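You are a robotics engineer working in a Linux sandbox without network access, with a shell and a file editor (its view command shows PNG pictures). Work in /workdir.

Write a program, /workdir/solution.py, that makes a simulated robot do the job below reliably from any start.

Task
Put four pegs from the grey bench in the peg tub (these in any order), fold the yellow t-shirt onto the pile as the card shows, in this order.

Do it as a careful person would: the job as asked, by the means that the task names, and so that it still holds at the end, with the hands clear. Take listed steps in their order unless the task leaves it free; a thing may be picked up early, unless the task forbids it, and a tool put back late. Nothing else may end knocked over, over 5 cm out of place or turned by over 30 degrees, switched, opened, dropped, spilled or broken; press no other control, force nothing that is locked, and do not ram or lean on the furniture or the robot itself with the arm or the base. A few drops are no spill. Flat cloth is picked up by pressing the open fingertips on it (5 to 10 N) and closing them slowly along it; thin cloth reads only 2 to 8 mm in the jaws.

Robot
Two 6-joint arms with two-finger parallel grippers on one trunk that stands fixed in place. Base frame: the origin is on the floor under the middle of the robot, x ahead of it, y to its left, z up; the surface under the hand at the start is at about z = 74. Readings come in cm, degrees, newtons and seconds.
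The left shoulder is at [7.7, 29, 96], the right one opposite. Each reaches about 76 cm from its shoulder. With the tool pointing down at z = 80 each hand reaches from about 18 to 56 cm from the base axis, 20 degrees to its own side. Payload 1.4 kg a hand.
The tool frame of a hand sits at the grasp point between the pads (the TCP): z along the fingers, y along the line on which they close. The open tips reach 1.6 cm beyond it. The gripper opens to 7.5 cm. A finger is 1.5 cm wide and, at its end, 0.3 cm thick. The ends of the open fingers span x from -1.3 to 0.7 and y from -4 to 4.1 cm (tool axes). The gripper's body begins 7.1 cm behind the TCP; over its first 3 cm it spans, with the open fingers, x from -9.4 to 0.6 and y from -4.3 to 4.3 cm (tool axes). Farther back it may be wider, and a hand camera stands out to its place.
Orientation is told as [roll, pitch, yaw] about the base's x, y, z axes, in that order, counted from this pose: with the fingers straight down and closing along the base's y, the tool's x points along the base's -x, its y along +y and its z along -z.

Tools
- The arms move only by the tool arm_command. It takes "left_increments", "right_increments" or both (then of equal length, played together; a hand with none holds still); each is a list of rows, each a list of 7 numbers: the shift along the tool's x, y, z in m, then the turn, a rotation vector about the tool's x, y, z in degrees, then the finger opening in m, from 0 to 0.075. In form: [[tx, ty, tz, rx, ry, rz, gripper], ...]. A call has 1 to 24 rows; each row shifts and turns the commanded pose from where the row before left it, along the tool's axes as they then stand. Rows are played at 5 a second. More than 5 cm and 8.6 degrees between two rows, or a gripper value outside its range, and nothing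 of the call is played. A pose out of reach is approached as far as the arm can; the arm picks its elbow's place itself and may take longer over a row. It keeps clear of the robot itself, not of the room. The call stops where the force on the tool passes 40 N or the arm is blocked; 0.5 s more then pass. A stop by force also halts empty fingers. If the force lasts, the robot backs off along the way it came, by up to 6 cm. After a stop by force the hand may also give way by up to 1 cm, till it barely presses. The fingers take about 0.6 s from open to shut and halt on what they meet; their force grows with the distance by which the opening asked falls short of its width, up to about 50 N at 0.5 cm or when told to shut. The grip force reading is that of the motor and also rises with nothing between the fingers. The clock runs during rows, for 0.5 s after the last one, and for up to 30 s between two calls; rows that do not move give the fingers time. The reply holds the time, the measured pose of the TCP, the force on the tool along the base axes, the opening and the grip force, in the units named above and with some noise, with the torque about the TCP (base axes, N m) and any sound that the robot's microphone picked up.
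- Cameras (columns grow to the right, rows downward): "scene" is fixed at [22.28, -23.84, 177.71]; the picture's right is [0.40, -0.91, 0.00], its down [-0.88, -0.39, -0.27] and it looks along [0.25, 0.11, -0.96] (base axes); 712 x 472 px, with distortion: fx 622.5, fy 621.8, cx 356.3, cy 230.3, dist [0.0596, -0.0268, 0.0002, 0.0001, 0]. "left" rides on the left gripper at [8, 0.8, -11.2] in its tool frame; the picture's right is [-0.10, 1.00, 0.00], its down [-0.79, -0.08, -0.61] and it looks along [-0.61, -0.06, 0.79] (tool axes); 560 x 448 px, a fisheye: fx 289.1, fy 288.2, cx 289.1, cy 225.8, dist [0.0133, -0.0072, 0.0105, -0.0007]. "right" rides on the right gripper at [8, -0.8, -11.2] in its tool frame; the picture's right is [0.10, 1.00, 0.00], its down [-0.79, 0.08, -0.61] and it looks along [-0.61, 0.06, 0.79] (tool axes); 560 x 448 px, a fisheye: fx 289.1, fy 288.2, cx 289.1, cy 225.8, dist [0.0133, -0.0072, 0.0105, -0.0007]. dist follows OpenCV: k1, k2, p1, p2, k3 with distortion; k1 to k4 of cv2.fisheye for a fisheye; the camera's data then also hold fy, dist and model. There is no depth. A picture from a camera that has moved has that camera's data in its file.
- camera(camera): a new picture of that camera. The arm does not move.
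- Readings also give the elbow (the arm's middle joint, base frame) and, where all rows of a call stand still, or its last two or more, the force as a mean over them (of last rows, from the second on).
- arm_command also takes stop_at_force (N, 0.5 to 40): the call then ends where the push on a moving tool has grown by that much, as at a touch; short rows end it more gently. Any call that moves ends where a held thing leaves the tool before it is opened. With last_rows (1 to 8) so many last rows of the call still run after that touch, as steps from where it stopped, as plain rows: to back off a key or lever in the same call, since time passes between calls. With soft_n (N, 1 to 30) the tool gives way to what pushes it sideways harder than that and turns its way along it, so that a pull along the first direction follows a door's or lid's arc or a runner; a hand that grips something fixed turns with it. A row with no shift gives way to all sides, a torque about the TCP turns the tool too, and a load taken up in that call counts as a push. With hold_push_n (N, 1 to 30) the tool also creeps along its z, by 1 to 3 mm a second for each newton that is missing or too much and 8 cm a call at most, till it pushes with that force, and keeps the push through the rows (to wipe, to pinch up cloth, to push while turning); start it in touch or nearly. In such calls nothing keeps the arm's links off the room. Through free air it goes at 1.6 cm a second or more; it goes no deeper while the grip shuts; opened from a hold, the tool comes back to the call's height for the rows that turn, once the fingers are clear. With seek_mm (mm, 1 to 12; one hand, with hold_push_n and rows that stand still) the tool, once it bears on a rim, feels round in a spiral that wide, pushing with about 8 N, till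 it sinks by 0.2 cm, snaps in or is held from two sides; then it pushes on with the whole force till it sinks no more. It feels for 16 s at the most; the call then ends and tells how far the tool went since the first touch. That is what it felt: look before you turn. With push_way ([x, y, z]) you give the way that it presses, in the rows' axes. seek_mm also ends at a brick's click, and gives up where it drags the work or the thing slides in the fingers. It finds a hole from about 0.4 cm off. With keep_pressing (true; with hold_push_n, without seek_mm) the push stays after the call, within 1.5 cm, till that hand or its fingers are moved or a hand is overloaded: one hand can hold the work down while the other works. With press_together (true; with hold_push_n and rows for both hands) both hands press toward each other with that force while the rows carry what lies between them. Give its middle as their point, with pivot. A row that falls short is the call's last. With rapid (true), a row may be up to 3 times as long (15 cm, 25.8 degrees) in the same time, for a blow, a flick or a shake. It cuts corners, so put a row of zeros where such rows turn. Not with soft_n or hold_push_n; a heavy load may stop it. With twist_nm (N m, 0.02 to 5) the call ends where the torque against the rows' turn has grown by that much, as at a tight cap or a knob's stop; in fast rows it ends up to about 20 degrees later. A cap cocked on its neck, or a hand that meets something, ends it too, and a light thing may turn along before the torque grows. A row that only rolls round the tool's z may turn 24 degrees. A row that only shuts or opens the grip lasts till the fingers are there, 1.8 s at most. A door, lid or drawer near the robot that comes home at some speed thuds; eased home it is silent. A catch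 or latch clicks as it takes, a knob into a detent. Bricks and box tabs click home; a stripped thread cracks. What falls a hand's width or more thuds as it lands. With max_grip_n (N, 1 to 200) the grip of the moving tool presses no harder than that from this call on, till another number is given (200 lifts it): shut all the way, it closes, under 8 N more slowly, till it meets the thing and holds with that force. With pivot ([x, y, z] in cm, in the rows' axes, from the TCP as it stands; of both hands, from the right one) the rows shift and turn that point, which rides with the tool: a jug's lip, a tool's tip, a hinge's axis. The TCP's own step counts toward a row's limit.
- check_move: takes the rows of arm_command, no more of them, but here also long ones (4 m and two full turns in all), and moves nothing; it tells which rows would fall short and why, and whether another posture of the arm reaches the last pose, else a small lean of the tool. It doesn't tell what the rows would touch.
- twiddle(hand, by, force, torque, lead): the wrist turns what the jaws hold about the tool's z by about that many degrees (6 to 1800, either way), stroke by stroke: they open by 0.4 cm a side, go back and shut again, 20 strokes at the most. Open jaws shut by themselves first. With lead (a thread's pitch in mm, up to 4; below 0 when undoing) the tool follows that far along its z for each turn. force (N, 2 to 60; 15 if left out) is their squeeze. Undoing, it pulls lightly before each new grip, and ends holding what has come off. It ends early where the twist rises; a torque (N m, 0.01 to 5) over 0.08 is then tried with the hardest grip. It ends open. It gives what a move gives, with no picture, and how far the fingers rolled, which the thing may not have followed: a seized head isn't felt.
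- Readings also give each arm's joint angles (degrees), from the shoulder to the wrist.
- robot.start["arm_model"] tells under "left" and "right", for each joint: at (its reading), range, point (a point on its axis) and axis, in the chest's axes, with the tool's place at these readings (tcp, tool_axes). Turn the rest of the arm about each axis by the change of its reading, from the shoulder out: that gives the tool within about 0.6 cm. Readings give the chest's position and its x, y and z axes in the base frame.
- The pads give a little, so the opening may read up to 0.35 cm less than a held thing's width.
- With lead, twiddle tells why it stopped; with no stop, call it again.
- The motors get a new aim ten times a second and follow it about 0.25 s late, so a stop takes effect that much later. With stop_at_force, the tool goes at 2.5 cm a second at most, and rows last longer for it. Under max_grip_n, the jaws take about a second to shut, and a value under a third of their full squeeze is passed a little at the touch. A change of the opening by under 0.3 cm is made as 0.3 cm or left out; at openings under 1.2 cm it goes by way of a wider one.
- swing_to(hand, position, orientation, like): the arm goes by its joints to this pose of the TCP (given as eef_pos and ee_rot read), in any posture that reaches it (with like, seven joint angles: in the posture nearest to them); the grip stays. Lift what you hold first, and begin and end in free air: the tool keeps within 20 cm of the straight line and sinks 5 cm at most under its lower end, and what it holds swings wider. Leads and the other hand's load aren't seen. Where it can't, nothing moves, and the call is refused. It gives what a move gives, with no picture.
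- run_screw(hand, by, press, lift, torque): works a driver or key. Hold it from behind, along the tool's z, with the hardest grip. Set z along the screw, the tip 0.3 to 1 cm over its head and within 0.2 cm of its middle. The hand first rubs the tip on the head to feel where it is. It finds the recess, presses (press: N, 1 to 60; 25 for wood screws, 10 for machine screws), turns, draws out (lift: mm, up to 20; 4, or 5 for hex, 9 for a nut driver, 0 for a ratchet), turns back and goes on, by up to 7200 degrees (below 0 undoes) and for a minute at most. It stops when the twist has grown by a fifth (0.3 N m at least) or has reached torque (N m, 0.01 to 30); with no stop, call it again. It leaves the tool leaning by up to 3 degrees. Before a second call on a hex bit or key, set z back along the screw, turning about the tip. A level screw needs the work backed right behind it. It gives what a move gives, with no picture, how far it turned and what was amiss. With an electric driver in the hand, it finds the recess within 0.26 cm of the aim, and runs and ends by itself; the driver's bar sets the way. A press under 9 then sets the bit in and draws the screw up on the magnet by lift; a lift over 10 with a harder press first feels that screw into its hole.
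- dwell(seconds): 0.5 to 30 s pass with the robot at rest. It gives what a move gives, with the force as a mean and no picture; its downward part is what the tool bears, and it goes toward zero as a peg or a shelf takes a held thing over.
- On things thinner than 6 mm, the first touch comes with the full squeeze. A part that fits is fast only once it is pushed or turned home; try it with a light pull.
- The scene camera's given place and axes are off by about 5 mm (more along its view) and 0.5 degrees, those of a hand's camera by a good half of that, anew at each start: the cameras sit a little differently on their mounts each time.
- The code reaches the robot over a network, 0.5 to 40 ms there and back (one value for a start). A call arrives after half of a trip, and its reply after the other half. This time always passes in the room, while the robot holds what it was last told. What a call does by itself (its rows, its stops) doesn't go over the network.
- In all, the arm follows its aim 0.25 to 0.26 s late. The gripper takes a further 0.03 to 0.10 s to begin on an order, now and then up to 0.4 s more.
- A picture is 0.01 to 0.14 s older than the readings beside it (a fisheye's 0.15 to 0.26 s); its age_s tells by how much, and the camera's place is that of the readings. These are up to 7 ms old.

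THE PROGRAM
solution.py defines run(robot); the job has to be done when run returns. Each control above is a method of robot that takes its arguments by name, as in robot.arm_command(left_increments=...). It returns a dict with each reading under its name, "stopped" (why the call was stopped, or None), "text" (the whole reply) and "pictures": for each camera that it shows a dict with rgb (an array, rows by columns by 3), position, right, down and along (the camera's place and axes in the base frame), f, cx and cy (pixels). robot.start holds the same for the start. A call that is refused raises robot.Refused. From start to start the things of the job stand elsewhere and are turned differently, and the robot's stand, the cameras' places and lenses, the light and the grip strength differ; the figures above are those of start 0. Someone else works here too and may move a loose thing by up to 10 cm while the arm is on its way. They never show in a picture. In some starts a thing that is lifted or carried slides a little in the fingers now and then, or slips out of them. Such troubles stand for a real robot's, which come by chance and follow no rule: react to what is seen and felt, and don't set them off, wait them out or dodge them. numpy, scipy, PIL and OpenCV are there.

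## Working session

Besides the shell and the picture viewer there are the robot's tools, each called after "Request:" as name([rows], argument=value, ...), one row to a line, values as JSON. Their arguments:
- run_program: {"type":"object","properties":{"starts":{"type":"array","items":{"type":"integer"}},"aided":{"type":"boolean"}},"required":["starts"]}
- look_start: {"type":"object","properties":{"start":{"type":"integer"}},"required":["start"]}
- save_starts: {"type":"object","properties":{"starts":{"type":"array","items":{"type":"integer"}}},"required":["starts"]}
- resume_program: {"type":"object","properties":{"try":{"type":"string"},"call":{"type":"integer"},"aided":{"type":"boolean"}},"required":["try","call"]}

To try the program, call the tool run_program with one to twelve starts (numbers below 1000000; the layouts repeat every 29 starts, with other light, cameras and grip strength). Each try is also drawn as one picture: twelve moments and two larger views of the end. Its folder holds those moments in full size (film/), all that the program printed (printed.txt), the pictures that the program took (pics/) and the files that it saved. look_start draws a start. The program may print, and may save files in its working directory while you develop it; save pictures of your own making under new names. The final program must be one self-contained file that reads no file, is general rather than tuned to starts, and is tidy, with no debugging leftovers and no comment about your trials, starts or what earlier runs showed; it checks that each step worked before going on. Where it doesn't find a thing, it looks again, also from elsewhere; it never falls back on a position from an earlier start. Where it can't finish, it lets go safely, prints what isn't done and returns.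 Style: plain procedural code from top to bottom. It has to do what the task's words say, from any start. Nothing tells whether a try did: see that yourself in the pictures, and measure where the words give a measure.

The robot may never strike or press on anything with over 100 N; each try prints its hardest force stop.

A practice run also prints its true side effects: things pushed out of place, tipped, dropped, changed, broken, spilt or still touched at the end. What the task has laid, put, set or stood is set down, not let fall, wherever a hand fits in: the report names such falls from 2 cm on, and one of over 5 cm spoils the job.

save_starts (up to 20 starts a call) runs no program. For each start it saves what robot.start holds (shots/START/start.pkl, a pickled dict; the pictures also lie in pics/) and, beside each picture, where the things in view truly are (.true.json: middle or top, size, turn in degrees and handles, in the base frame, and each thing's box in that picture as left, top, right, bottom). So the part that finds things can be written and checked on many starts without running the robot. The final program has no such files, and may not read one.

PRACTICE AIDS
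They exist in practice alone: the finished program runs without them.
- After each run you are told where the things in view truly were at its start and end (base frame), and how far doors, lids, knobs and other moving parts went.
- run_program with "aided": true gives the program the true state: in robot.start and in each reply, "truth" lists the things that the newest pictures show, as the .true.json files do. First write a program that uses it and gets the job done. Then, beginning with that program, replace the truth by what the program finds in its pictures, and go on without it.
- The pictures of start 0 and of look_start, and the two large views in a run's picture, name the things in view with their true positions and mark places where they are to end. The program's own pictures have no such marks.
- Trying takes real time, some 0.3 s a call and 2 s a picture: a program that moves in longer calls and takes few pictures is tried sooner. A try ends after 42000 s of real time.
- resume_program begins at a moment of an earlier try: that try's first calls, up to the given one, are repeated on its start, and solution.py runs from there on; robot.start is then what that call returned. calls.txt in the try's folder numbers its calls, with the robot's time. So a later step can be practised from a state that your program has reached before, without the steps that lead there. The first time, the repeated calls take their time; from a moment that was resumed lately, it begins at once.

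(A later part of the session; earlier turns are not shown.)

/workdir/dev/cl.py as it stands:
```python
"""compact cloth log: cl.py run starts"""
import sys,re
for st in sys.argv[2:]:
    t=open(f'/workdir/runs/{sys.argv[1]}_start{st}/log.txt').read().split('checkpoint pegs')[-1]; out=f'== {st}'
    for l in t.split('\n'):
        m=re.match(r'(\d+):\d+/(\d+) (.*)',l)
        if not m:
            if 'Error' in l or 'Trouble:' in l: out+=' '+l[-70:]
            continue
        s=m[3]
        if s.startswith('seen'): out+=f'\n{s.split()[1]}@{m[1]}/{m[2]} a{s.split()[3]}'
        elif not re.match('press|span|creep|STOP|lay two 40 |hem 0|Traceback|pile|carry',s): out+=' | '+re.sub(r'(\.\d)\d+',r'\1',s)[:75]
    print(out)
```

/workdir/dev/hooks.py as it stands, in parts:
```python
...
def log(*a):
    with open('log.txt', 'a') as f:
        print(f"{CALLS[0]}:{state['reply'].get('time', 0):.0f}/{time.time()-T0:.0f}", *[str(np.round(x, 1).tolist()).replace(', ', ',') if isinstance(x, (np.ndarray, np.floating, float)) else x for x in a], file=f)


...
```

```bash
cd /workdir; python3 dev/cl.py 034 159 164 165 169 173 | cut -c1-330; cat dev/tops.py; cut -c1-150 runs/034_start147/log.txt | sed -n '/checkpoint known/,$p' | head -50
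```

```text
== 159
1@217/406 a300 | strip right [33.5,14.5] -65.0 68.0 -6.4 | shifts [-0.2,0.0,0.0] | shut 0.3
2@242/669 a500 | strip right [33.5,14.5] -65.0 68.0 -6.4 | shifts [0.2,-0.2,0.0] | shut 0.3
3@269/878 a577 | pair [[34.0,16.4],[57.9,-22.2]] False | lay two 41.4 [25.2,-4.0] 0.0 39.0 -11.7 | shifts [-0.2,0.0,0.0] [0.0,-0.2,0.0] | shut 0.5 0.4 | taut 44.1 False | lay two 44.1 [25.2,-4.0] 0.0 39.0 -11.7
4@302/1219 a676 | hem 1 | pair [[25.0,19.9],[45.7,-15.7]] False | shifts [0.0,0.0,0.0] [0.0,0.0,0.0] | shut 0.8 0.2 | taut 45.0 False | lay two 45.0 [25.2,-4.0] 0.0 39.0 -11.7
5@337/1589 a845 | hem 2.7 | face up False 184.3 True | shifts [0.0,0.0,0.0] [0.2,-0.2,0.0] | shut 0.3 0.0 | shut 0.3 0.3 | taut 31.0 True
6@380/1938 a1317 | flat [] 0 | strip right [35.8,17.5] -70.0 68.0 -6.6 | shifts [-0.2,0.5,0.0] | shut 0.5
7@405/2230 a530 | pair [[34.5,18.7],[62.1,-12.2]] False | shifts [-0.2,0.0,0.0] [0.0,0.0,0.0] | shut 0.7 0.2 | taut 45.2 False | lay two 45.2 [25.2,-4.0] 0.0 39.0 -11.7
8@439/2728 a628 | hem 1 | pair [[22.5,18.2],[50.2,-11.2]] False | shifts [0.0,0.0,0.0] [0.0,-0.2,0.0] | shut 0.8 0.4 | taut 40.6 False | lay two 40.6 [25.2,-4.0] 0.0 39.0 -11.7
9@478/3363 a744 | hem 1.8 | face up False 191.6 True | shifts [0.0,0.2,0.0] [0.2,-0.2,0.0] | shut 0.2 0.3 | taut 25.7 True
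10@512/3964 a1194 | flat [[6.0,14.0],[8.0,14.0],[10.0,14.0],[2.0,13.0],[32.0,16.3],[6.0,-14.0]] | known pair [0, 1] [[35.8,24.3],[36.8,-6.4]] | shifts [0.0,0.5,0.0] [-0.2,0.2,0.0] | shut 0.4 0.7 | taut 33.1 False | lay two 33.1 [25.2,-4.0] 0.0 39.0 -11.7
11@542/4593 a861 | hem 2.0 | face up False 177.6 True | shifts [0.5,0.0,0.0] [0.2,-0.2,0.0] | shut 0.2 0.3 | taut 28.4 True
12@578/4884 a1278 | flat [] 0 | checkpoint flat | flap right 1 2.5 15.8 7.2 13.3 0 28.1 | shifts [-1.2,-0.2,0.0] | shut 0.3
13@605/5005 a1070 | edges [[-14.8,-15.0,-15.0,-14.5,-17.5,-17.0,-11.5],[6.8,7.0,7.5,8.8,14.8,16 | flap left 1 32.0 15.5 8.8 13.2 45 3.3 | shifts [0.5,0.2,0.0] | shut 0.3
14@627/5102 a977 | edges [[-14.8,-15.2,-15.5,-15.5,-18.5,-18.5,-13.8],[6.8,6.8,7.2,7.2,7.0,7.5 | flap left -1 2.5 14.8 7.2 12.4 0 15.7 | shifts [0.0,0.2,0.0] | shut 0.2
15@649/5220 a782 | edges [[-6.5,-7.0,-9.0,-11.8,-17.8,-16.8,-11.0],[6.2,6.5,7.0,7.2,7.2,7.2,8. | first 7.5 | flap left -1 27.0 18.1 9.3 13.8 45 0.3 | shifts [0.0,0.2,0.0] | shut 0.5
16@671/5353 a643 | edges [[-6.8,-7.2,-7.5,-8.0,-9.0,-10.0,-10.5],[6.0,6.2,6.8,7.2,7.2,7.2,7.8] | checkpoint sides | hem fold [-5.9,5.1] [[64.8,15.6],[65.8,4.7]] 0.0 True True | shifts [0.0,0.2,0.0] [-0.8,-0.8,0.0] | shut 0.2 0.2
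17@693/5489 a347 | packet [45.9,8.2] 182.9 17.5 [[-8.8,-8.8,-8.5,-8.2,-8.5,-8.0,-7.8,-0.0],[8. | checkpoint hem | dock [45.0,-25.8] -5.0 23.3 | dragged right [42.8,-48.6] [1.6,15.9] [-0.6,-0.9,0.7] | slid ('gree', [45.1, -34.7, 77.1], -97.0, None, None) ('blue', [44.7, -36.6 | dragged right [43.7,-34.0] [1.6,10.1] [-0.6,-0.8,0.5
== 164
1@205/385 a296 | strip right [40.0,-42.5] 90.0 68.0 -7.1 | shifts [-0.2,0.2,0.0] | shut 0.3
2@221/562 a720 | pair [[37.3,1.0],[43.2,-43.6]] False | lay two 40.7 [31.2,-1.2] -5.0 33.0 -4.1 | shifts [1.0,0.0,0.0] [0.0,-0.2,0.0] | shut 0.2 0.3 | taut 49.3 False | lay two 49.3 [31.2,-1.2] -5.0 33.0 -4.2
3@260/873 a708 | hem 1 | pair [[51.7,5.5],[25.9,-20.7]] False | shifts [1.8,-0.2,0.0] [-0.2,0.0,0.0] | shut 0.4 0.7 | taut 34.3 False | lay two 34.3 [31.2,-1.2] -5.0 33.0 -4.4
4@299/1215 a1133 | hem 1 | pair [[29.5,17.2],[63.2,-12.2]] False | lay two 40.1 [31.2,-1.2] -5.0 33.0 -4.1 | shifts [0.2,0.0,0.0] [0.2,-0.2,0.0] | shut 0.6 0.3 | taut 51.4 False | lay two 51.4 [31.2,-1.2] -5.0 33.0 -4.0
5@336/1526 a688 | hem 1 | pair [[49.6,9.7],[26.3,-25.6]] False | shifts [1.0,-0.2,0.0] [-0.2,0.0,0.0] | shut 0.3 0.6 | taut 40.7 False | lay two 40.7 [31.2,-1.2] -5.0 33.0 -4.1
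6@372/1848 a1001 | hem 2.5 | face up False 171.6 True | shifts [2.0,-0.2,0.0] [0.2,-0.2,0.0] | shut 0.3 0.2 | taut 32.1 True
7@412/2217 a1273 | flat [] 0 | checkpoint flat | flap right 1 2.5 14.9 7.2 12.4 0 17.1 | shifts [0.2,-0.2,0.0] | shut 0.2
8@442/2317 a1120 | edges [[-16.2,-14.8,-15.0,-15.0,-17.2,-19.5,-11.5],[7.0,7.8,8.2,10.2,20.5,1 | flap right 1 27.5 21.6 8.8 21.8 45 7.5 | shifts [0.2,0.0,0.0] | shut 0.2
9@467/2431 a975 | edges [[-16.8,-15.5,-15.2,-15.2,-16.5,-18.8,-12.2],[6.2,7.5,8.0,8.2,8.8,9.2 | flap left -1 2.5 16.8 7.2 15.3 0 23.3 | shifts [1.0,0.2,0.0] | shut 0.2
10@497/2548 a716 | edges [[-6.0,-5.0,-6.5,-9.8,-15.8,-13.5,-8.5],[5.5,7.0,7.8,8.5,8.5,9.5,9.8] | first 8.6 | flap right -1 27.5 16.2 9.0 12.8 45 9.3 | shifts [-0.2,0.0,0.0] | shut 0.6
11@528/2726 a604 | edges [[-6.0,-5.2,-5.8,-6.5,-7.2,-8.8,-8.0],[5.5,7.0,7.8,8.2,8.2,9.0,9.8]] | checkpoint sides | hem fold [-7.2,3.8] [[65.6,2.6],[64.3,-8.4]] 9.0 True True | shifts [1.8,-0.5,0.0] [0.5,-0.5,0.0] | shut 0.3 0.2
12@554/3006 a386 | packet [52.3,-2.4] 194.8 23.2 [[-10.0,-12.0,-11.2,-11.8,-12.2,-11.2,-8.0,-0 | checkpoint hem
13@565/3023 a385 | strip left [46.5,32.5] -100.0 60.0 -6.0 | shifts [0.0,-0.2,0.0] | shut 0.7 | strip right [40.0,-42.5] 90.0 68.0 -7.1 | shifts [0.0,0.0,0.0] | shut 0.6
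14@589/3726 a461 | pair [[45.0,0.1],[38.5,-45.0]] False | lay two 41.4 [31.2,-1.2] -5.0 33.0 -4.1 | shifts [0.8,-0.8,0.0] [0.2,0.0,0.0] | shut 0.3 0.6 | taut 44.0 False | lay two 44.0 [31.2,-1.2] -5.0 33.0 -4.3
15@620/4230 a565 | hem 1 | pair [[50.2,7.7],[28.8,-22.7]] False | shifts [1.8,-0.8,0.0] [0.0,0.0,0.0] | shut 0.2 0.4 | taut 39.1 False | lay two 39.1 [31.2,-1.2] -5.0 33.0 -4.1
16@659/4673 a650 | hem 1.7 | face up False 246.1 False | pair [[57.1,4.5],[28.6,-21.5]] False | shifts [2.0,-0.5,0.0] [0.0,0.0,0.0] | shut 0.2 0.5 | taut 42.1 False | lay two 42.1 [31.2,-1.2] -5.0 33.0 -4.1
17@693/5159 a409 | hem 1 | pair [[32.2,19.5],[45.9,-6.0]] False | shifts [0.0,0.0,0.0] [0.0,0.0,0.0] | shut 0.4 0.3 | taut 30.4 False | lay two 30.4 [31.2,-1.2] -5.0 33.0 -4.6
18@729/5382 a818 | hem 1 | pair [[64.1,4.7],[27.8,-15.7]] False | shifts [2.0,0.2,0.0] [0.2,0.0,0.0] | shut 0.3 0.3 | taut 47.2 False | lay two 47.2 [31.2,-1.2] -5.0 33.0 -4.4     if time.time() - T0 > LIMIT: raise TimeoutError TimeoutError
== 165
1@213/358 a296 | strip right [50.0,-29.2] 95.0 52.0 -4.7 | shifts [-0.2,0.0,0.0] | shut 0.3
2@238/556 a590 | strip left [42.5,44.0] -90.0 60.0 -6.3 | shifts [-0.2,-0.2,0.0] | shut 0.2
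3@257/757 a642 | pair [[45.5,44.2],[55.4,1.5]] False | shifts [-0.5,0.0,0.0] [0.0,0.0,0.0] | shut 0.6 0.5 | taut 44.8 False | lay two 44.8 [34.5,-8.8] 0.0 33.0 -2.6
4@290/1099 a714 | hem 1 | pair [[57.1,2.7],[34.0,-27.8]] False | shifts [-0.2,-0.5,0.0] [-0.5,-0.8,0.0] | shut 0.3 0.6 | taut 42.1 False | lay two 42.1 [34.5,-8.8] 0.0 33.0 -2.6
5@324/1453 a884 | hem 2.5 | face up False 178.6 True | shifts [0.5,0.0,0.0] [0.0,-0.2,0.0] | shut 0.3 0.4 | taut 27.9 True
6@363/1767 a1282 | flat [] 0 | strip right [41.5,18.0] -65.0 52.0 -2.9 | shifts [-0.2,-0.2,0.0] | shut 0.4
7@384/1970 a514 | pair [[40.3,17.5],[68.4,-10.5]] False | shifts [-0.2,0.2,0.0] [0.0,-0.5,0.0] | shut 0.6 0.2 | taut 43.9 False | lay two 43.9 [34.5,-8.8] 0.0 33.0 -2.6
8@424/2413 a862 | hem 1 | pair [[33.0,13.2],[61.4,-17.0]] False | shifts [-0.2,0.0,0.0] [0.8,-0.5,0.0] | shut 0.5 0.3 | taut 39.6 False | lay two 39.6 [34.8,8.8] -5.0 33.0 -2.3
9@456/2816 a798 | hem 1 | pair [[59.0,25.6],[58.5,-1.7]] True | shifts [0.5,-0.5,0.0] [-0.2,-0.5,0.0] | shut 0.3 0.4 | taut 23.7 True
10@490/3340 a891 | flat [[6.0,10.0],[8.0,10.0],[34.0,10.0],[6.0,12.0],[8.0,12.0],[10.0,12.0]]  | hem 1 | pair [[69.0,14.1],[38.6,-13.7]] False | shifts [0.2,-0.5,0.0] [-0.5,0.0,0.0] | shut 0.4 0.3 | taut 43.0 False | lay two 43.0 [34.5,-8.8] 0.0 33.0 -2.6
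11@519/3692 a752 | hem 1 | pair [[34.0,13.6],[53.7,-30.2]] False | lay two 44.0 [34.5,-8.8] 0.0 33.0 -2.6 | shifts [0.0,-0.2,0.0] [-0.2,-0.5,0.0] | shut 0.4 0.3 | taut 46.5 False | lay two 46.5 [34.5,-8.8] 0.0 33.0 -2.6
12@555/4251 a750 | hem 1 | pair [[57.4,5.2],[34.0,-32.6]] False | shifts [0.0,-0.5,0.0] [-0.5,-0.2,0.0] | shut 0.3 0.7 | taut 45.1 False | lay two 45.1 [34.5,-8.8] 0.0 33.0 -2.6
13@589/4744 a848 | hem 1 | pair [[61.9,5.2],[36.0,-29.8]] False | shifts [0.2,0.2,0.0] [0.0,0.0,0.0] | shut 0.4 0.6 | taut 46.7 False | lay two 46.7 [34.5,-8.8] 0.0 33.0 -2.6
14@622/5178 a637 | hem 1 | pair [[57.4,0.5],[33.2,-30.9]] False | shifts [0.2,-0.5,0.0] [-0.5,-0.5,0.0] | shut 0.3 0.6 | taut 45.3 False | lay two 45.3 [34.5,-8.8] 0.0 33.0 -2.6
15@659/5531 a618 | hem 1 | strip right [50.0,-29.2] 95.0 52.0 -4.7 | shifts [0.0,0.5,0.0] | shut 0.4     if time.time() - T0 > LIMIT: raise TimeoutError TimeoutError
== 169
1@213/378 a303 | strip right [37.5,17.5] -90.0 68.0 -7.0 | shifts [0.0,0.0,0.0] | shut 0.2
2@233/545 a477 | strip right [37.5,17.5] -90.0 68.0 -7.0 | shifts [0.2,-0.2,0.0] | shut 0.6
3@259/867 a536 | strip right [37.5,17.5] -90.0 68.0 -7.0 | shifts [0.2,-0.2,0.0] | shut 0.2
4@283/1086 a645 | pair [[38.3,16.9],[28.8,-24.6]] False | shifts [-0.2,0.2,0.0] [0.0,0.0,0.0] | shut 0.5 0.7 | taut 43.3 False | lay two 43.3 [29.8,-0.5] 0.0 39.0 -11.7
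5@317/1401 a741 | hem 1 | pair [[53.6,6.2],[28.6,-22.7]] False | shifts [0.2,0.0,0.0] [0.0,0.0,0.0] | shut 0.4 0.7 | taut 36.0 False | lay two 36.0 [29.8,-0.5] 0.0 39.0 -11.7
6@351/1731 a533 | hem 1 | pair [[52.4,2.8],[30.5,-19.4]] False | shifts [0.0,0.0,0.0] [0.0,0.0,0.0] | shut 0.2 0.8 | taut 39.1 False | lay two 39.1 [29.8,-0.5] 0.0 39.0 -11.7
7@383/2189 a384 | hem 1 | pair [[31.2,20.9],[42.9,-1.7]] False | shifts [0.0,0.0,0.0] [0.2,-0.2,0.0] | shut 0.4 0.4 | taut 29.8 False | lay two 29.8 [30.8,5.8] -5.0 36.0 -10.2
8@416/2642 a574 | hem 1 | pair [[57.4,4.7],[32.8,-14.4]] False | shifts [0.2,0.8,0.0] [0.0,0.0,0.0] | shut 0.3 0.3 | taut 44.7 False | lay two 44.7 [29.8,-0.5] 0.0 39.0 -11.7
9@456/3084 a932 | hem 2.5 | face up False 178.1 True | shifts [0.5,0.2,0.0] [0.5,-0.2,0.0] | shut 0.6 0.3 | taut 28.6 True
10@497/3546 a1342 | flat [] 0 | strip right [36.8,15.2] -90.0 68.0 -7.0 | shifts [0.0,0.0,0.0] | shut 0.7 | strip left [40.5,-13.0] 90.0 52.0 -5.7 | shifts [0.0,0.0,0.0] | shut 0.5
11@526/4137 a514 | pair [[48.0,31.3],[43.5,-14.0]] False | lay two 41.3 [29.8,-0.5] 0.0 39.0 -11.7 | shifts [0.0,0.8,0.0] [0.2,0.0,0.0] | shut 0.4 0.4 | taut 43.7 False | lay two 43.7 [29.8,-0.5] 0.0 39.0 -11.7
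12@563/4721 a830 | hem 1 | pair [[57.6,8.0],[29.0,-22.7]] False | shifts [0.5,-0.2,0.0] [0.0,0.0,0.0] | shut 0.3 0.9 | taut 40.0 False | lay two 40.0 [29.8,-0.5] 0.0 39.0 -11.7
13@597/5190 a650 | hem 1.2 | face up False 163.8 True | shifts [0.0,0.0,0.0] [0.5,-0.2,0.0] | shut 0.4 0.6 | taut 28.9 True
14@639/5514 a1281 | flat [] 0 | checkpoint flat | flap right 1 2.5 14.8 7.2 12.4 0 22.9 | shifts [0.0,-0.2,0.0] | shut 0.2     if time.time() - T0 > LIMIT: raise TimeoutError TimeoutError
== 173
1@205/368 a303 | strip left [44.5,-13.2] 90.0 60.0 -4.6 | shifts [-0.2,0.2,0.0] | shut 0.2
2@226/559 a386 | strip left [44.5,-13.2] 90.0 60.0 -4.6 | shifts [-0.5,0.0,0.0] | shut 0.2
3@250/745 a500 | pair [[42.5,28.6],[47.5,-14.4]] False | shifts [-0.2,0.2,0.0] [0.0,0.0,0.0] | shut 0.3 0.5 | taut 38.7 False | lay two 38.7 [34.5,6.5] 0.0 33.0 -2.9
4@278/1019 a442 | hem 1 | pair [[50.4,17.7],[33.3,-11.0]] False | shifts [-0.2,0.0,0.0] [-0.5,-0.5,0.0] | shut 0.3 0.6 | taut 35.4 False | lay two 35.4 [34.5,6.5] 0.0 33.0 -2.3
5@311/1436 a610 | hem 1 | pair [[33.8,22.2],[59.0,-0.2]] False | shifts [-0.2,0.0,0.0] [-0.5,-0.2,0.0] | shut 0.4 0.3 | taut 37.1 False | lay two 37.1 [34.5,6.5] 0.0 33.0 -2.7 | resync right [-1.2,-1.7,-0.3]
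6@345/1750 a947 | hem 1 | pair [[63.6,12.0],[33.8,-12.9]] False | shifts [-0.2,-0.2,0.0] [-0.5,-0.2,0.0] | shut 0.3 0.4 | taut 45.3 False | lay two 45.3 [35.0,7.5] -5.0 33.0 -1.6
7@379/2239 a903 | hem 2.5 | face up False 175.2 True | shifts [0.0,0.0,0.0] [-0.2,0.2,0.0] | shut 0.4 0.2 | taut 31.4 True
8@418/2629 a1227 | flat [] 0 | strip right [41.5,17.5] -60.0 60.0 3.1 | shifts [-0.5,-0.2,0.0] | shut 0.7 | strip left [40.5,-14.8] 85.0 68.0 -6.9 | shifts [-0.2,0.2,0.0] | shut 0.4
9@448/3135 a480 | pair [[51.2,28.9],[40.3,-15.1]] False | lay two 42.1 [34.5,6.5] 0.0 33.0 -2.8 | shifts [-0.5,0.5,0.0] [-0.5,-0.5,0.0] | shut 0.3 0.7 | taut 47.4 False | lay two 47.4 [35.0,7.5] -5.0 33.0 -1.6
10@485/3648 a802 | hem 1 | pair [[59.9,16.5],[32.3,-15.8]] False | shifts [0.0,0.2,0.0] [-0.2,0.0,0.0] | shut 0.3 0.6 | taut 43.2 False | lay two 43.2 [34.5,6.5] 0.0 33.0 -2.6
11@517/4213 a894 | hem 2.4 | face up False 175.2 True | shifts [0.0,0.2,0.0] [-0.2,0.0,0.0] | shut 0.4 0.3 | taut 28.7 True
12@556/4681 a1270 | flat [] 0 | checkpoint flat | flap right 1 2.5 15.8 7.2 13.3 0 26.3 | shifts [-0.8,-0.2,0.0] | shut 0.3
13@583/4787 a1110 | edges [[-14.8,-14.2,-14.5,-14.5,-19.2,-22.2,-0.0],[8.0,8.2,8.5,10.8,21.5,17 | flap right 1 26.5 20.5 8.8 19.6 45 16.9 | shifts [-0.5,0.0,0.0] | shut 0.2
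14@607/4900 a981 | edges [[-15.8,-15.5,-15.2,-15.2,-19.2,-22.0,-15.5],[6.8,7.2,7.8,8.2,9.5,10. | flap left -1 2.5 15.5 7.2 12.8 0 18.5 | shifts [-0.2,0.0,0.0] | shut 0.2
15@629/5045 a802 | edges [[-7.8,-8.2,-8.8,-10.5,-19.5,-18.5,-9.8],[6.0,6.5,7.2,8.0,9.2,9.8,6.5 | first 9.6 | flap left -1 28.0 21.4 8.1 22.8 45 6.2 | shifts [-0.2,0.0,0.0] | shut 0.3
16@651/5183 a656 | edges [[-7.8,-8.2,-8.8,-9.0,-8.5,-8.5,-9.0],[6.0,6.5,7.2,8.0,9.2,10.0,6.5]] | checkpoint sides | hem fold [-5.0,6.5] [[66.8,10.7],[67.5,-0.7]] 2.0 True True | shifts [-0.5,0.5,0.0] [-0.5,-0.8,0.0] | shut 0.2 0.2
17@676/5321 a347 | packet [47.5,4.2] 178.2 19.5 [[-8.8,-9.2,-9.0,-9.0,-8.8,-9.2,-0.0,-0.0],[8. | checkpoint hem | checkpoint docked | shifts [-0.2,0.5,0.0] [0.0,-0.5,0.0] | shut 0.6 0.5 | laid [0.7,-0.1,0.7] [0.2,-0.4,0.3] 0.5 0.4     if time.time() - T0 > LIMIT: raise TimeoutError TimeoutError
"""tops.py run starts... : contact sheet of kept top views"""
from off import *
run=sys.argv[1]; rows=[]; N=int(os.environ.get('N',10)); S=float(os.environ.get('S',.5)); F=int(os.environ.get('F',0))
for st in sys.argv[2:]:
    ims=[]
    for f in sorted(glob.glob(f'runs/{run}_start{st}/top*.pkl'))[F:F+N]:
        im,m,t,call=pickle.loads(zlib.decompress(open(f,'rb').read())); im=im.copy()
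        im[abs(depth(m))<.2]=(0,255,255)
        if t.get('own_corners'):
            for c,p in zip('ABbaN',t['own_corners']+[t['neck']]): cv2.putText(im,c,tuple((px(p)+(-7,7)).tolist()),0,.75,(255,0,0),2)
        im=im[80:350,150:450].copy(); cv2.putText(im,f'{st}/{f[-6:-4]}:{call}',(2,22),0,.8,(255,255,255),2); ims.append(cv2.resize(im,None,fx=S,fy=S,interpolation=cv2.INTER_AREA))
    rows+=ims+[np.zeros((int(round(270*S)),int(300*S),3),np.uint8)]*(N-len(ims))
save(rows,N)
103:147/209 checkpoint known
103:147/224 pegs 0 [29.8,1.0] [30.0,-6.8] [39.4,8.2] [29.5,13.3]
107:155/232 peg left [29.8,0.8] -146.3 17.9 [[31.4, 0.2, 74.8]]
110:161/236 took 1.5 [-0.1,0.1,0.2]
114:167/245 tub [53.4,10.2] 1.5 [[55.0, 8.1, 76.3]]
116:170/248 drop [0.1,0.0,0.2]
121:176/255 peg left [30.1,-6.9] -151.7 4.4 [[31.3, -7.6, 74.8]]
126:184/262 press [0.0,-0.1,0.3,0.8,2.7]
127:185/263 press [0.0,-0.0,0.2,0.8,1.5]
128:186/264 press [0.0,0.0,0.7,0.8,10.9]
130:188/266 took 1.5 [-0.1,0.0,-0.1]
134:194/276 tub [53.4,10.2] 1.5 [[55.0, 8.1, 76.3]]
136:197/280 drop [-0.1,-0.0,0.2]
140:202/285 resync left [2.0,-1.4,-0.4]
141:202/286 peg left [39.5,8.7] 145.5 4.5 [[41.6, 7.3, 74.8]]
146:208/291 press [-3.7,2.6,1.1,0.7,2.0]
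147:209/292 press [-3.6,2.6,0.8,0.7,-0.8]
149:211/293 took 0.0 [-3.6,2.5,0.9]
149:211/293 trouble a peg was missed
156:219/299 resync left [-2.2,1.2,1.9]
157:219/301 peg left [29.3,13.6] -142.8 4.5 [[31.5, 12.8, 74.8]]
160:224/306 took 1.5 [0.3,0.3,-0.1]
164:229/313 tub [53.2,10.5] 1.5 [[55.0, 8.1, 76.3]]
166:232/317 drop [0.4,0.4,0.2]
209:287/376 pegs 3 [40.0,9.1]
211:292/380 resync left [2.2,-1.2,-0.2]
212:292/381 peg left [39.6,8.7] 146.1 4.2 [[41.6, 7.3, 74.8]]
217:298/385 press [-3.6,2.7,0.9,0.7,1.6]
219:300/386 took 0.0 [-3.6,2.7,0.6]
219:300/386 trouble a peg was missed
226:309/393 resync left [-0.9,1.1,3.1]
270:363/441 pegs 3 [39.9,9.1]
272:369/445 resync left [1.8,-1.3,-0.3]
273:369/446 peg left [39.5,8.7] 145.1 4.2 [[41.6, 7.3, 74.8]]
278:375/450 press [-3.6,2.3,1.0,0.7,1.7]
280:376/452 took 0.0 [-3.4,2.3,0.8]
280:376/452 trouble a peg was missed
287:386/458 resync left [-0.7,1.0,2.9]
326:435/499 pegs 3 [39.8,9.1]
328:440/503 resync left [2.2,-1.3,-0.3]
329:440/504 peg left [39.6,8.7] 145.4 4.2 [[41.6, 7.3, 74.8]]
334:446/508 press [-3.8,2.5,1.1,0.7,2.4]
335:447/509 press [-3.8,2.6,0.8,0.7,-3.6]
337:449/510 took 0.0 [-3.7,2.5,0.9]
337:449/510 trouble a peg was missed
344:458/516 resync left [-0.7,1.2,3.2]
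390:514/565 pegs 3 [39.5,9.1]
392:519/569 resync left [1.9,-1.4,0.1]
393:519/570 peg left [39.5,8.7] 145.4 4.2 [[41.6, 7.3, 74.8]]
398:525/575 press [-3.8,2.6,0.7,0.7,2.2]
```

```bash
cd /workdir; N=9 S=.6 python3 dev/tops.py 034 145 155 156 157 159 165 169 173
```

```text
(no output)
```

View /workdir/tmp/s.png

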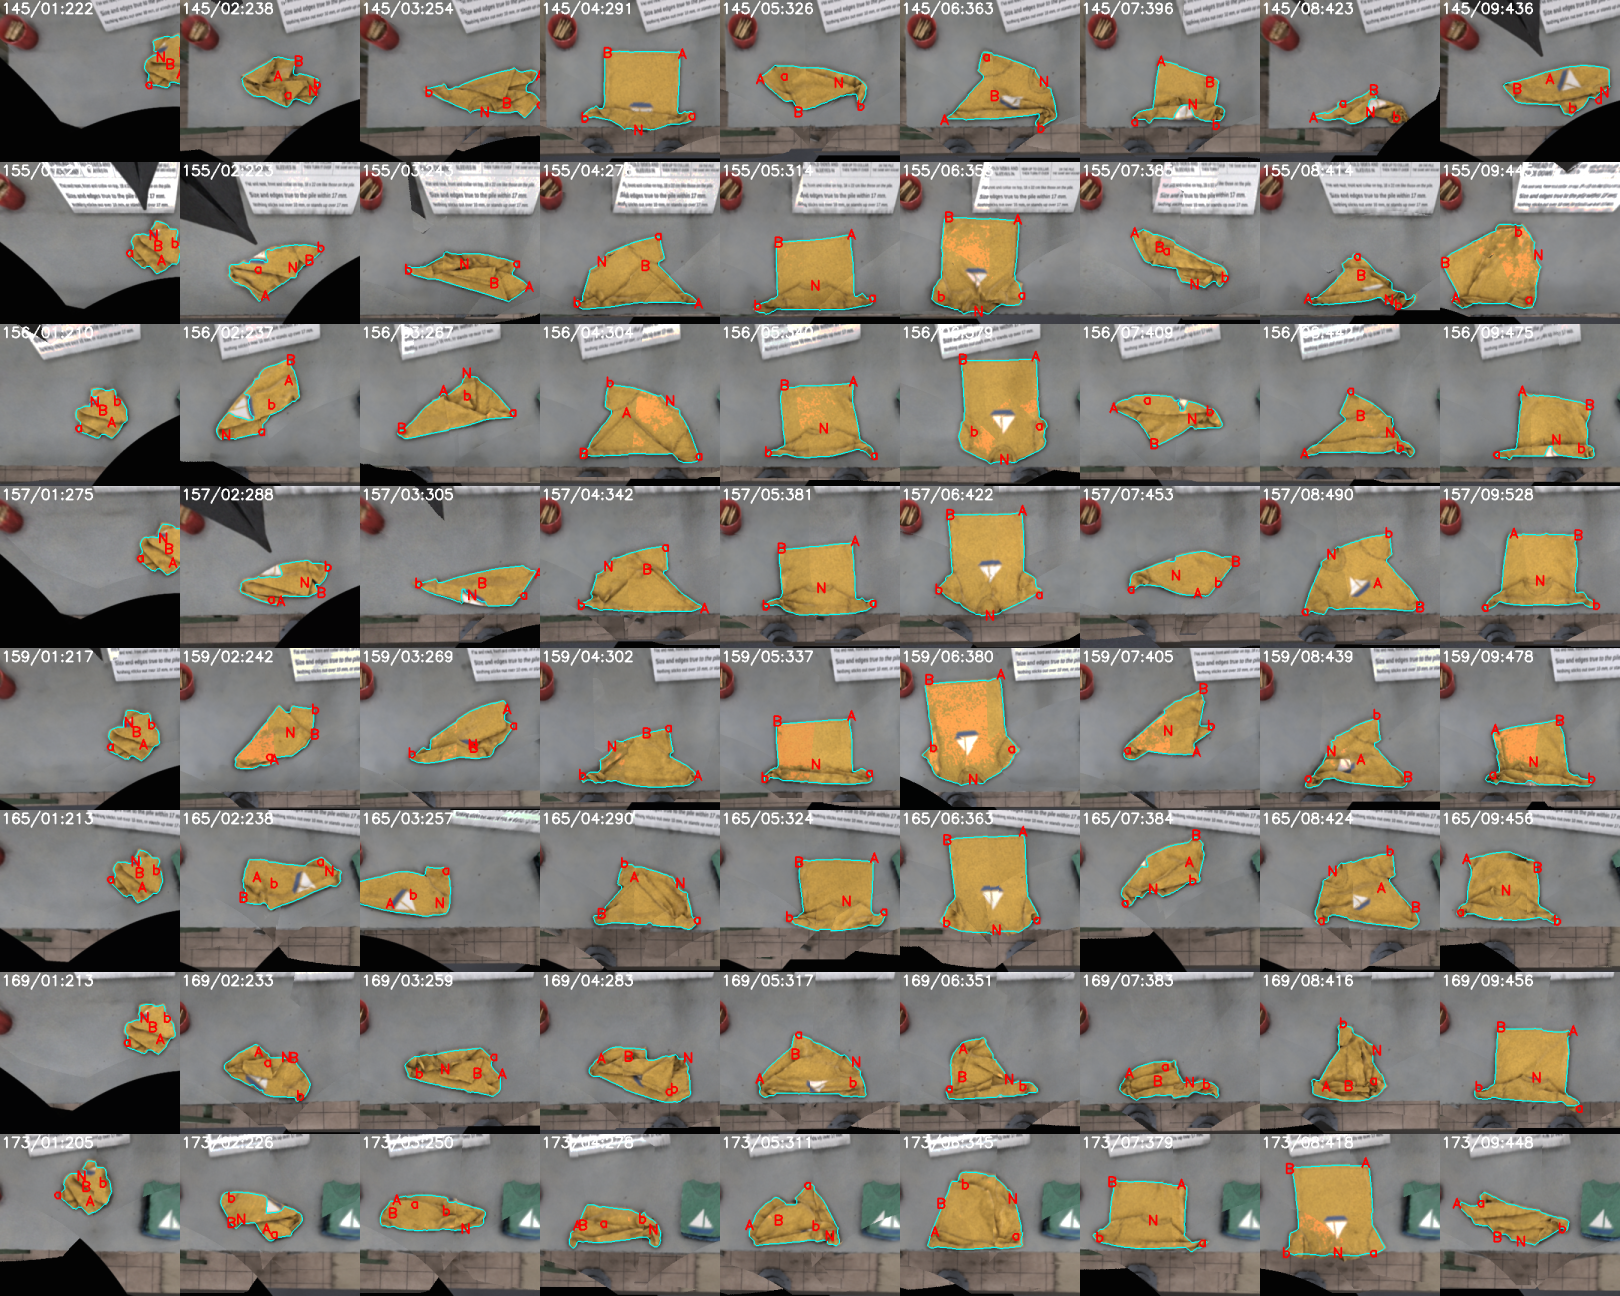

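```bash
cd /workdir; which gcc g++ cc clang tcc rustc go; python3 -c "import numba" ; python3 -c "import mujoco"; pip list 2>/dev/null | head -40; sed -n 134,142p runs/034_start147/calls.txt | cut -c1-400
```

```text
134 194.1 s camera
135 195.6 s arm_command
136 197.1 s arm_command
137 198.3 s arm_command
138 199.2 s arm_command
139 201.3 s arm_command
140 202.4 s dwell
141 202.4 s camera
142 204.1 s arm_commandwhich: no gcc in (/usr/local/sbin:/usr/local/bin:/usr/sbin:/usr/bin:/sbin:/bin)
which: no g++ in (/usr/local/sbin:/usr/local/bin:/usr/sbin:/usr/bin:/sbin:/bin)
which: no cc in (/usr/local/sbin:/usr/local/bin:/usr/sbin:/usr/bin:/sbin:/bin)
which: no clang in (/usr/local/sbin:/usr/local/bin:/usr/sbin:/usr/bin:/sbin:/bin)
which: no tcc in (/usr/local/sbin:/usr/local/bin:/usr/sbin:/usr/bin:/sbin:/bin)
which: no rustc in (/usr/local/sbin:/usr/local/bin:/usr/sbin:/usr/bin:/sbin:/bin)
which: no go in (/usr/local/sbin:/usr/local/bin:/usr/sbin:/usr/bin:/sbin:/bin)
Traceback (most recent call last):
  File "<string>", line 1, in <module>
    import numba
ModuleNotFoundError: No module named 'numba'
```

```bash
cd /workdir; grep -H -A3 "resync" runs/034*/log.txt | grep -v start147 | cut -c15-170; grep -c STOP runs/034*/log.txt; grep -h STOP runs/034*/log.txt | cut -c1-260 | head -20; python3 - <<'E'
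import re,glob
for f in sorted(glob.glob('/workdir/runs/03[0-3]*/log.txt')):
    for l in open(f):
        if ' press ' in l:
            for m in re.findall(r'\[(.*?)\]',l):
                v=eval(m)
                if abs(v[0])+abs(v[1])>1.9: print(f[14:26],l.strip()[:100])
E
```

```text
150/log.txt:703:1098/5254 resync right [-1.7,-1.6,-0.2]
150/log.txt-719:1124/5276 seen 18 area 650 0.5 79.6
150/log.txt-719:1124/5277 hem 1
150/log.txt-719:1124/5277 pair [[35.6,14.0],[58.4,-15.0]] False

152/log.txt:484:762/3881 resync left [-1.0,-0.4,-2.2]
152/log.txt-491:768/3888 seen 11 area 1011 0.7 77.0
152/log.txt-491:768/3888 hem 2.0999999046325684
152/log.txt-491:768/3888 face up False 181.8 True

156/log.txt:512:833/3963 resync right [1.1,-2.5,1.0]
156/log.txt-513:833/3964 shifts [-0.2,-0.2,0.0]
156/log.txt-515:836/3973 press [0.2,0.0,0.1,0.6,4.4]
156/log.txt-516:837/3986 press [0.5,0.1,0.5,0.6,8.8]

156/log.txt:612:983/4648 resync left [-0.4,1.8,-0.7]
156/log.txt-615:984/4650 shifts [1.5,-0.5,0.0] [-0.5,-1.0,0.0]
156/log.txt-617:987/4662 press [0.8,-0.3,0.9,0.6,2.9] [0.3,0.2,0.2,0.6,6.1]
156/log.txt-618:988/4674 press [0.8,-0.3,0.7,0.6,0.1] [0.5,0.4,0.6,0.6,8.7]

173/log.txt:337:520/1740 resync right [-1.2,-1.7,-0.3]
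173/log.txt-345:531/1750 seen 6 area 947 0.6 78.6
173/log.txt-345:531/1750 hem 1
173/log.txt-345:531/1750 pair [[63.6,12.0],[33.8,-12.9]] False
runs/034_start145/log.txt:1
runs/034_start147/log.txt:0
runs/034_start150/log.txt:3
runs/034_start152/log.txt:2
runs/034_start155/log.txt:0
runs/034_start156/log.txt:2
runs/034_start157/log.txt:1
runs/034_start159/log.txt:0
runs/034_start164/log.txt:0
runs/034_start165/log.txt:0
runs/034_start169/log.txt:0
runs/034_start173/log.txt:2
443:684/3208 STOP stopped in row 5 (right hand): the held thing left the tool; the commanded pose is now the measured one [] [-38.9,16.6,37.9,57.5,90.0,0.0]
629:970/4246 STOP None ["right hand out of reach, approached as far as the arm can: row 1 (row 1: the arm can't take that pose from this posture; short by 0.0 cm and 3.0 degrees)"] [-19.9,36.1,110.1,33.8,90.0,-14.9] [20.5,31.0,119.3,29.7,90.0,25.5]
668:1038/4814 STOP None ["right hand out of reach, approached as far as the arm can: row 1 (row 1: the arm can't take that pose from this posture; short by 0.0 cm and 4.0 degrees)"] [-24.0,36.8,108.8,34.4,90.0,-24.0] [0.7,31.8,117.9,30.3,90.0,0.7]
699:1091/5242 STOP None ["right hand out of reach, approached as far as the arm can: row 1 (row 1: the arm can't take that pose from this posture; short by 0.0 cm and 7.0 degrees)"] [-21.7,36.6,109.1,34.2,90.0,-16.7] [22.3,31.8,117.9,30.3,90.0,27.3]
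418:651/2812 STOP None ["left hand out of reach, approached as far as the arm can: row 1 (row 1: the arm can't take that pose from this posture; short by 0.0 cm and 4.0 degrees)"] [30.7,27.9,127.3,32.8,90.8,35.8] [54.1,54.0,83.1,54.9,73.9,57.4]
480:754/3848 STOP None ["right hand out of reach, approached as far as the arm can: row 1 (row 1: the arm can't take that pose from this posture; short by 0.0 cm and 3.0 degrees)"] [32.4,34.9,118.6,42.4,91.4,32.6] [44.0,48.5,94.5,51.7,76.3,42.2]
425:692/2697 STOP None ["right hand out of reach, approached as far as the arm can: row 1 (row 1: the arm can't take that pose from this posture; short by 0.0 cm and 3.0 degrees)"] [-28.1,28.8,125.9,33.3,89.4,-28.1] [11.2,25.1,132.9,30.1,90.3,11.2]
489:800/3640 STOP None ['right hand out of reach, approached as far as the arm can: row 1 (row 1: joint 4 at its end (1 is at the shoulder); short by 0.8 cm and 2.0 degrees)'] [-44.3,-15.7,66.0,85.7,100.3,-48.5] [2.1,-34.6,76.6,87.0,62.7,15.3]
151:211/300 STOP stopped in row 2 (left hand): the force on the tool passed its limit at 40 N (the readings are from after the stop); the commanded pose is now the measured one [] [-19.8,36.2,137.3,-41.4,92.7,2.5]
295:444/1401 STOP None ["right hand out of reach, approached as far as the arm can: row 1 (row 1: the arm can't take that pose from this posture; short by 0.0 cm and 3.0 degrees)"] [-10.0,31.8,117.9,30.3,90.0,-10.0] [29.7,39.0,104.7,36.3,90.0,29.7]
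329:504/1717 STOP None ["right hand out of reach, approached as far as the arm can: row 1 (row 1: the arm can't take that pose from this posture; short by 0.0 cm and 6.0 degrees)"] [-8.6,31.6,118.3,30.1,90.0,-8.6] [28.6,38.3,106.0,35.7,90.0,28.6]
030_start118 689:1067/4254 press [-0.8,-1.2,0.7]
030_start118 690:1068/4272 press [-0.8,-1.2,0.8]
030_start121 489:822/3185 press [0.0,-0.2,0.5] [-0.6,-2.0,0.5]
030_start121 612:1030/4317 press [-1.1,-2.7,0.2]
030_start121 613:1032/4327 press [-1.3,-2.8,0.5]
030_start144 475:730/2974 press [0.4,-1.6,0.2]
030_start144 476:731/2983 press [0.4,-1.6,0.6]
030_start144 502:779/3223 press [-0.2,0.2,1.0] [0.4,-1.7,0.0]
030_start144 503:780/3236 press [-0.1,0.2,0.8] [0.9,-1.5,0.4]
030_start144 562:882/3769 press [-0.5,0.4,1.0] [-0.6,-2.0,-0.3]
030_start144 563:884/3778 press [-0.5,0.4,0.7] [-0.7,-1.9,0.2]
030_start144 564:884/3788 press [-0.5,0.4,0.7] [-0.7,-2.0,0.6]
030_start144 595:930/4159 press [-1.2,-3.1,-0.3]
030_start144 596:931/4174 press [-1.7,-3.2,-0.1]
030_start144 597:932/4187 press [-2.2,-3.2,0.2]
030_start144 629:989/4385 press [-1.0,-2.8,0.0]
030_start144 630:990/4396 press [-1.1,-2.8,0.5]
030_start144 633:993/4427 press [-1.0,-3.0,0.0]
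030_start144 634:994/4439 press [-1.1,-3.0,0.6]
030_start144 635:994/4451 press [-1.1,-3.0,0.9]
030_start144 638:998/4490 press [-1.0,-3.1,0.0]
030_start144 639:999/4502 press [-1.1,-3.2,0.6]
030_start144 640:1000/4514 press [-1.1,-3.2,1.1]
030_start144 668:1046/4601 press [-1.2,-3.0,0.0]
030_start144 669:1047/4611 press [-1.2,-3.0,0.5]
030_start144 672:1050/4634 press [-1.1,-3.1,-0.1]
030_start144 673:1051/4635 press [-1.1,-3.1,0.5]
030_start144 674:1052/4635 press [-1.2,-3.1,0.9]
030_start144 699:1095/4782 press [0.1,0.2,0.8] [-1.3,-2.8,1.8]
030_start144 700:1096/4790 press [0.1,0.2,0.7] [-1.1,-2.7,1.7]
030_start144 701:1097/4798 press [0.1,0.2,0.7] [-0.8,-2.7,1.3]
030_start144 705:1101/4853 press [-1.4,-2.8,1.9]
030_start144 706:1102/4868 press [-1.2,-2.8,1.7]
030_start144 707:1103/4885 press [-0.9,-2.8,1.3]
030_start144 710:1107/4942 press [-1.0,-3.1,1.8]
030_start144 711:1108/4955 press [-0.8,-3.1,1.7]
030_start144 712:1108/4966 press [-0.7,-3.0,1.4]
030_start144 762:1201/5440 press [-0.0,0.0,0.9] [-1.1,-2.9,-0.0]
030_start144 763:1202/5450 press [-0.0,0.0,0.7] [-1.1,-2.7,0.5]
030_start144 798:1255/5708 press [0.8,0.1,1.6] [-1.2,-2.9,-0.1]
030_start144 799:1256/5717 press [0.9,0.1,1.0] [-1.2,-2.9,0.5]
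030_start144 800:1257/5727 press [0.7,0.1,0.8] [-1.2,-2.9,0.6]
030_start144 803:1265/5801 press [-1.2,-3.0,-0.1]
030_start144 804:1266/5809 press [-1.2,-3.0,0.5]
030_start144 805:1267/5822 press [-1.3,-3.1,0.8]
030_start144 808:1270/5851 press [-1.2,-3.0,-0.1]
030_start144 809:1271/5859 press [-1.3,-3.0,0.5]
030_start144 810:1272/5866 press [-1.3,-3.0,1.0]
030_start144 859:1352/6195 press [-0.0,0.3,0.9] [-1.2,-2.8,-0.1]
030_start144 860:1353/6201 press [-0.0,0.3,0.7] [-1.2,-2.7,0.4]
030_start144 901:1420/6431 press [-0.0,0.3,1.0] [-1.3,-2.7,0.1]
030_start144 902:1421/6438 press [0.0,0.3,0.7] [-1.3,-2.8,0.5]
030_start144 940:1478/6621 press [0.6,-0.0,1.3] [-1.0,-2.7,0.0]
030_start144 941:1479/6628 press [0.7,-0.1,0.8] [-0.5,-2.6,0.5]
030_start144 944:1483/6656 press [-0.9,-2.8,-0.0]
030_start144 945:1484/6661 press [-0.3,-2.7,0.5]
030_start144 946:1485/6667 press [0.2,-2.5,0.9]
030_start144 949:1488/6689 press [-0.9,-2.8,-0.0]
030_start144 950:1489/6694 press [-0.3,-2.7,0.5]
030_start144 951:1490/6699 press [0.2,-2.6,1.1]
030_start144 983:1542/6773 press [0.7,-0.3,1.3] [-1.0,-2.8,0.0]
030_start144 984:1543/6779 press [0.7,-0.3,0.8] [-0.6,-2.7,0.5]
030_start144 987:1547/6815 press [-0.9,-2.8,-0.0]
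030_start144 988:1548/6820 press [-0.4,-2.7,0.6]
030_start144 989:1549/6826 press [-0.2,-2.6,0.9]
030_start144 992:1552/6851 press [-0.9,-2.6,-0.0]
030_start144 993:1553/6858 press [-0.3,-2.6,0.5]
030_start144 994:1554/6865 press [0.2,-2.5,1.1]
030_start144 1097:1728/7364 press [0.2,0.9,0.7] [0.9,-1.3,0.5]
```

```bash
cd /workdir; F=8 N=9 S=.6 python3 dev/tops.py 034 145 150 152 155 156 164 165 157
```

```text
(no output)
```

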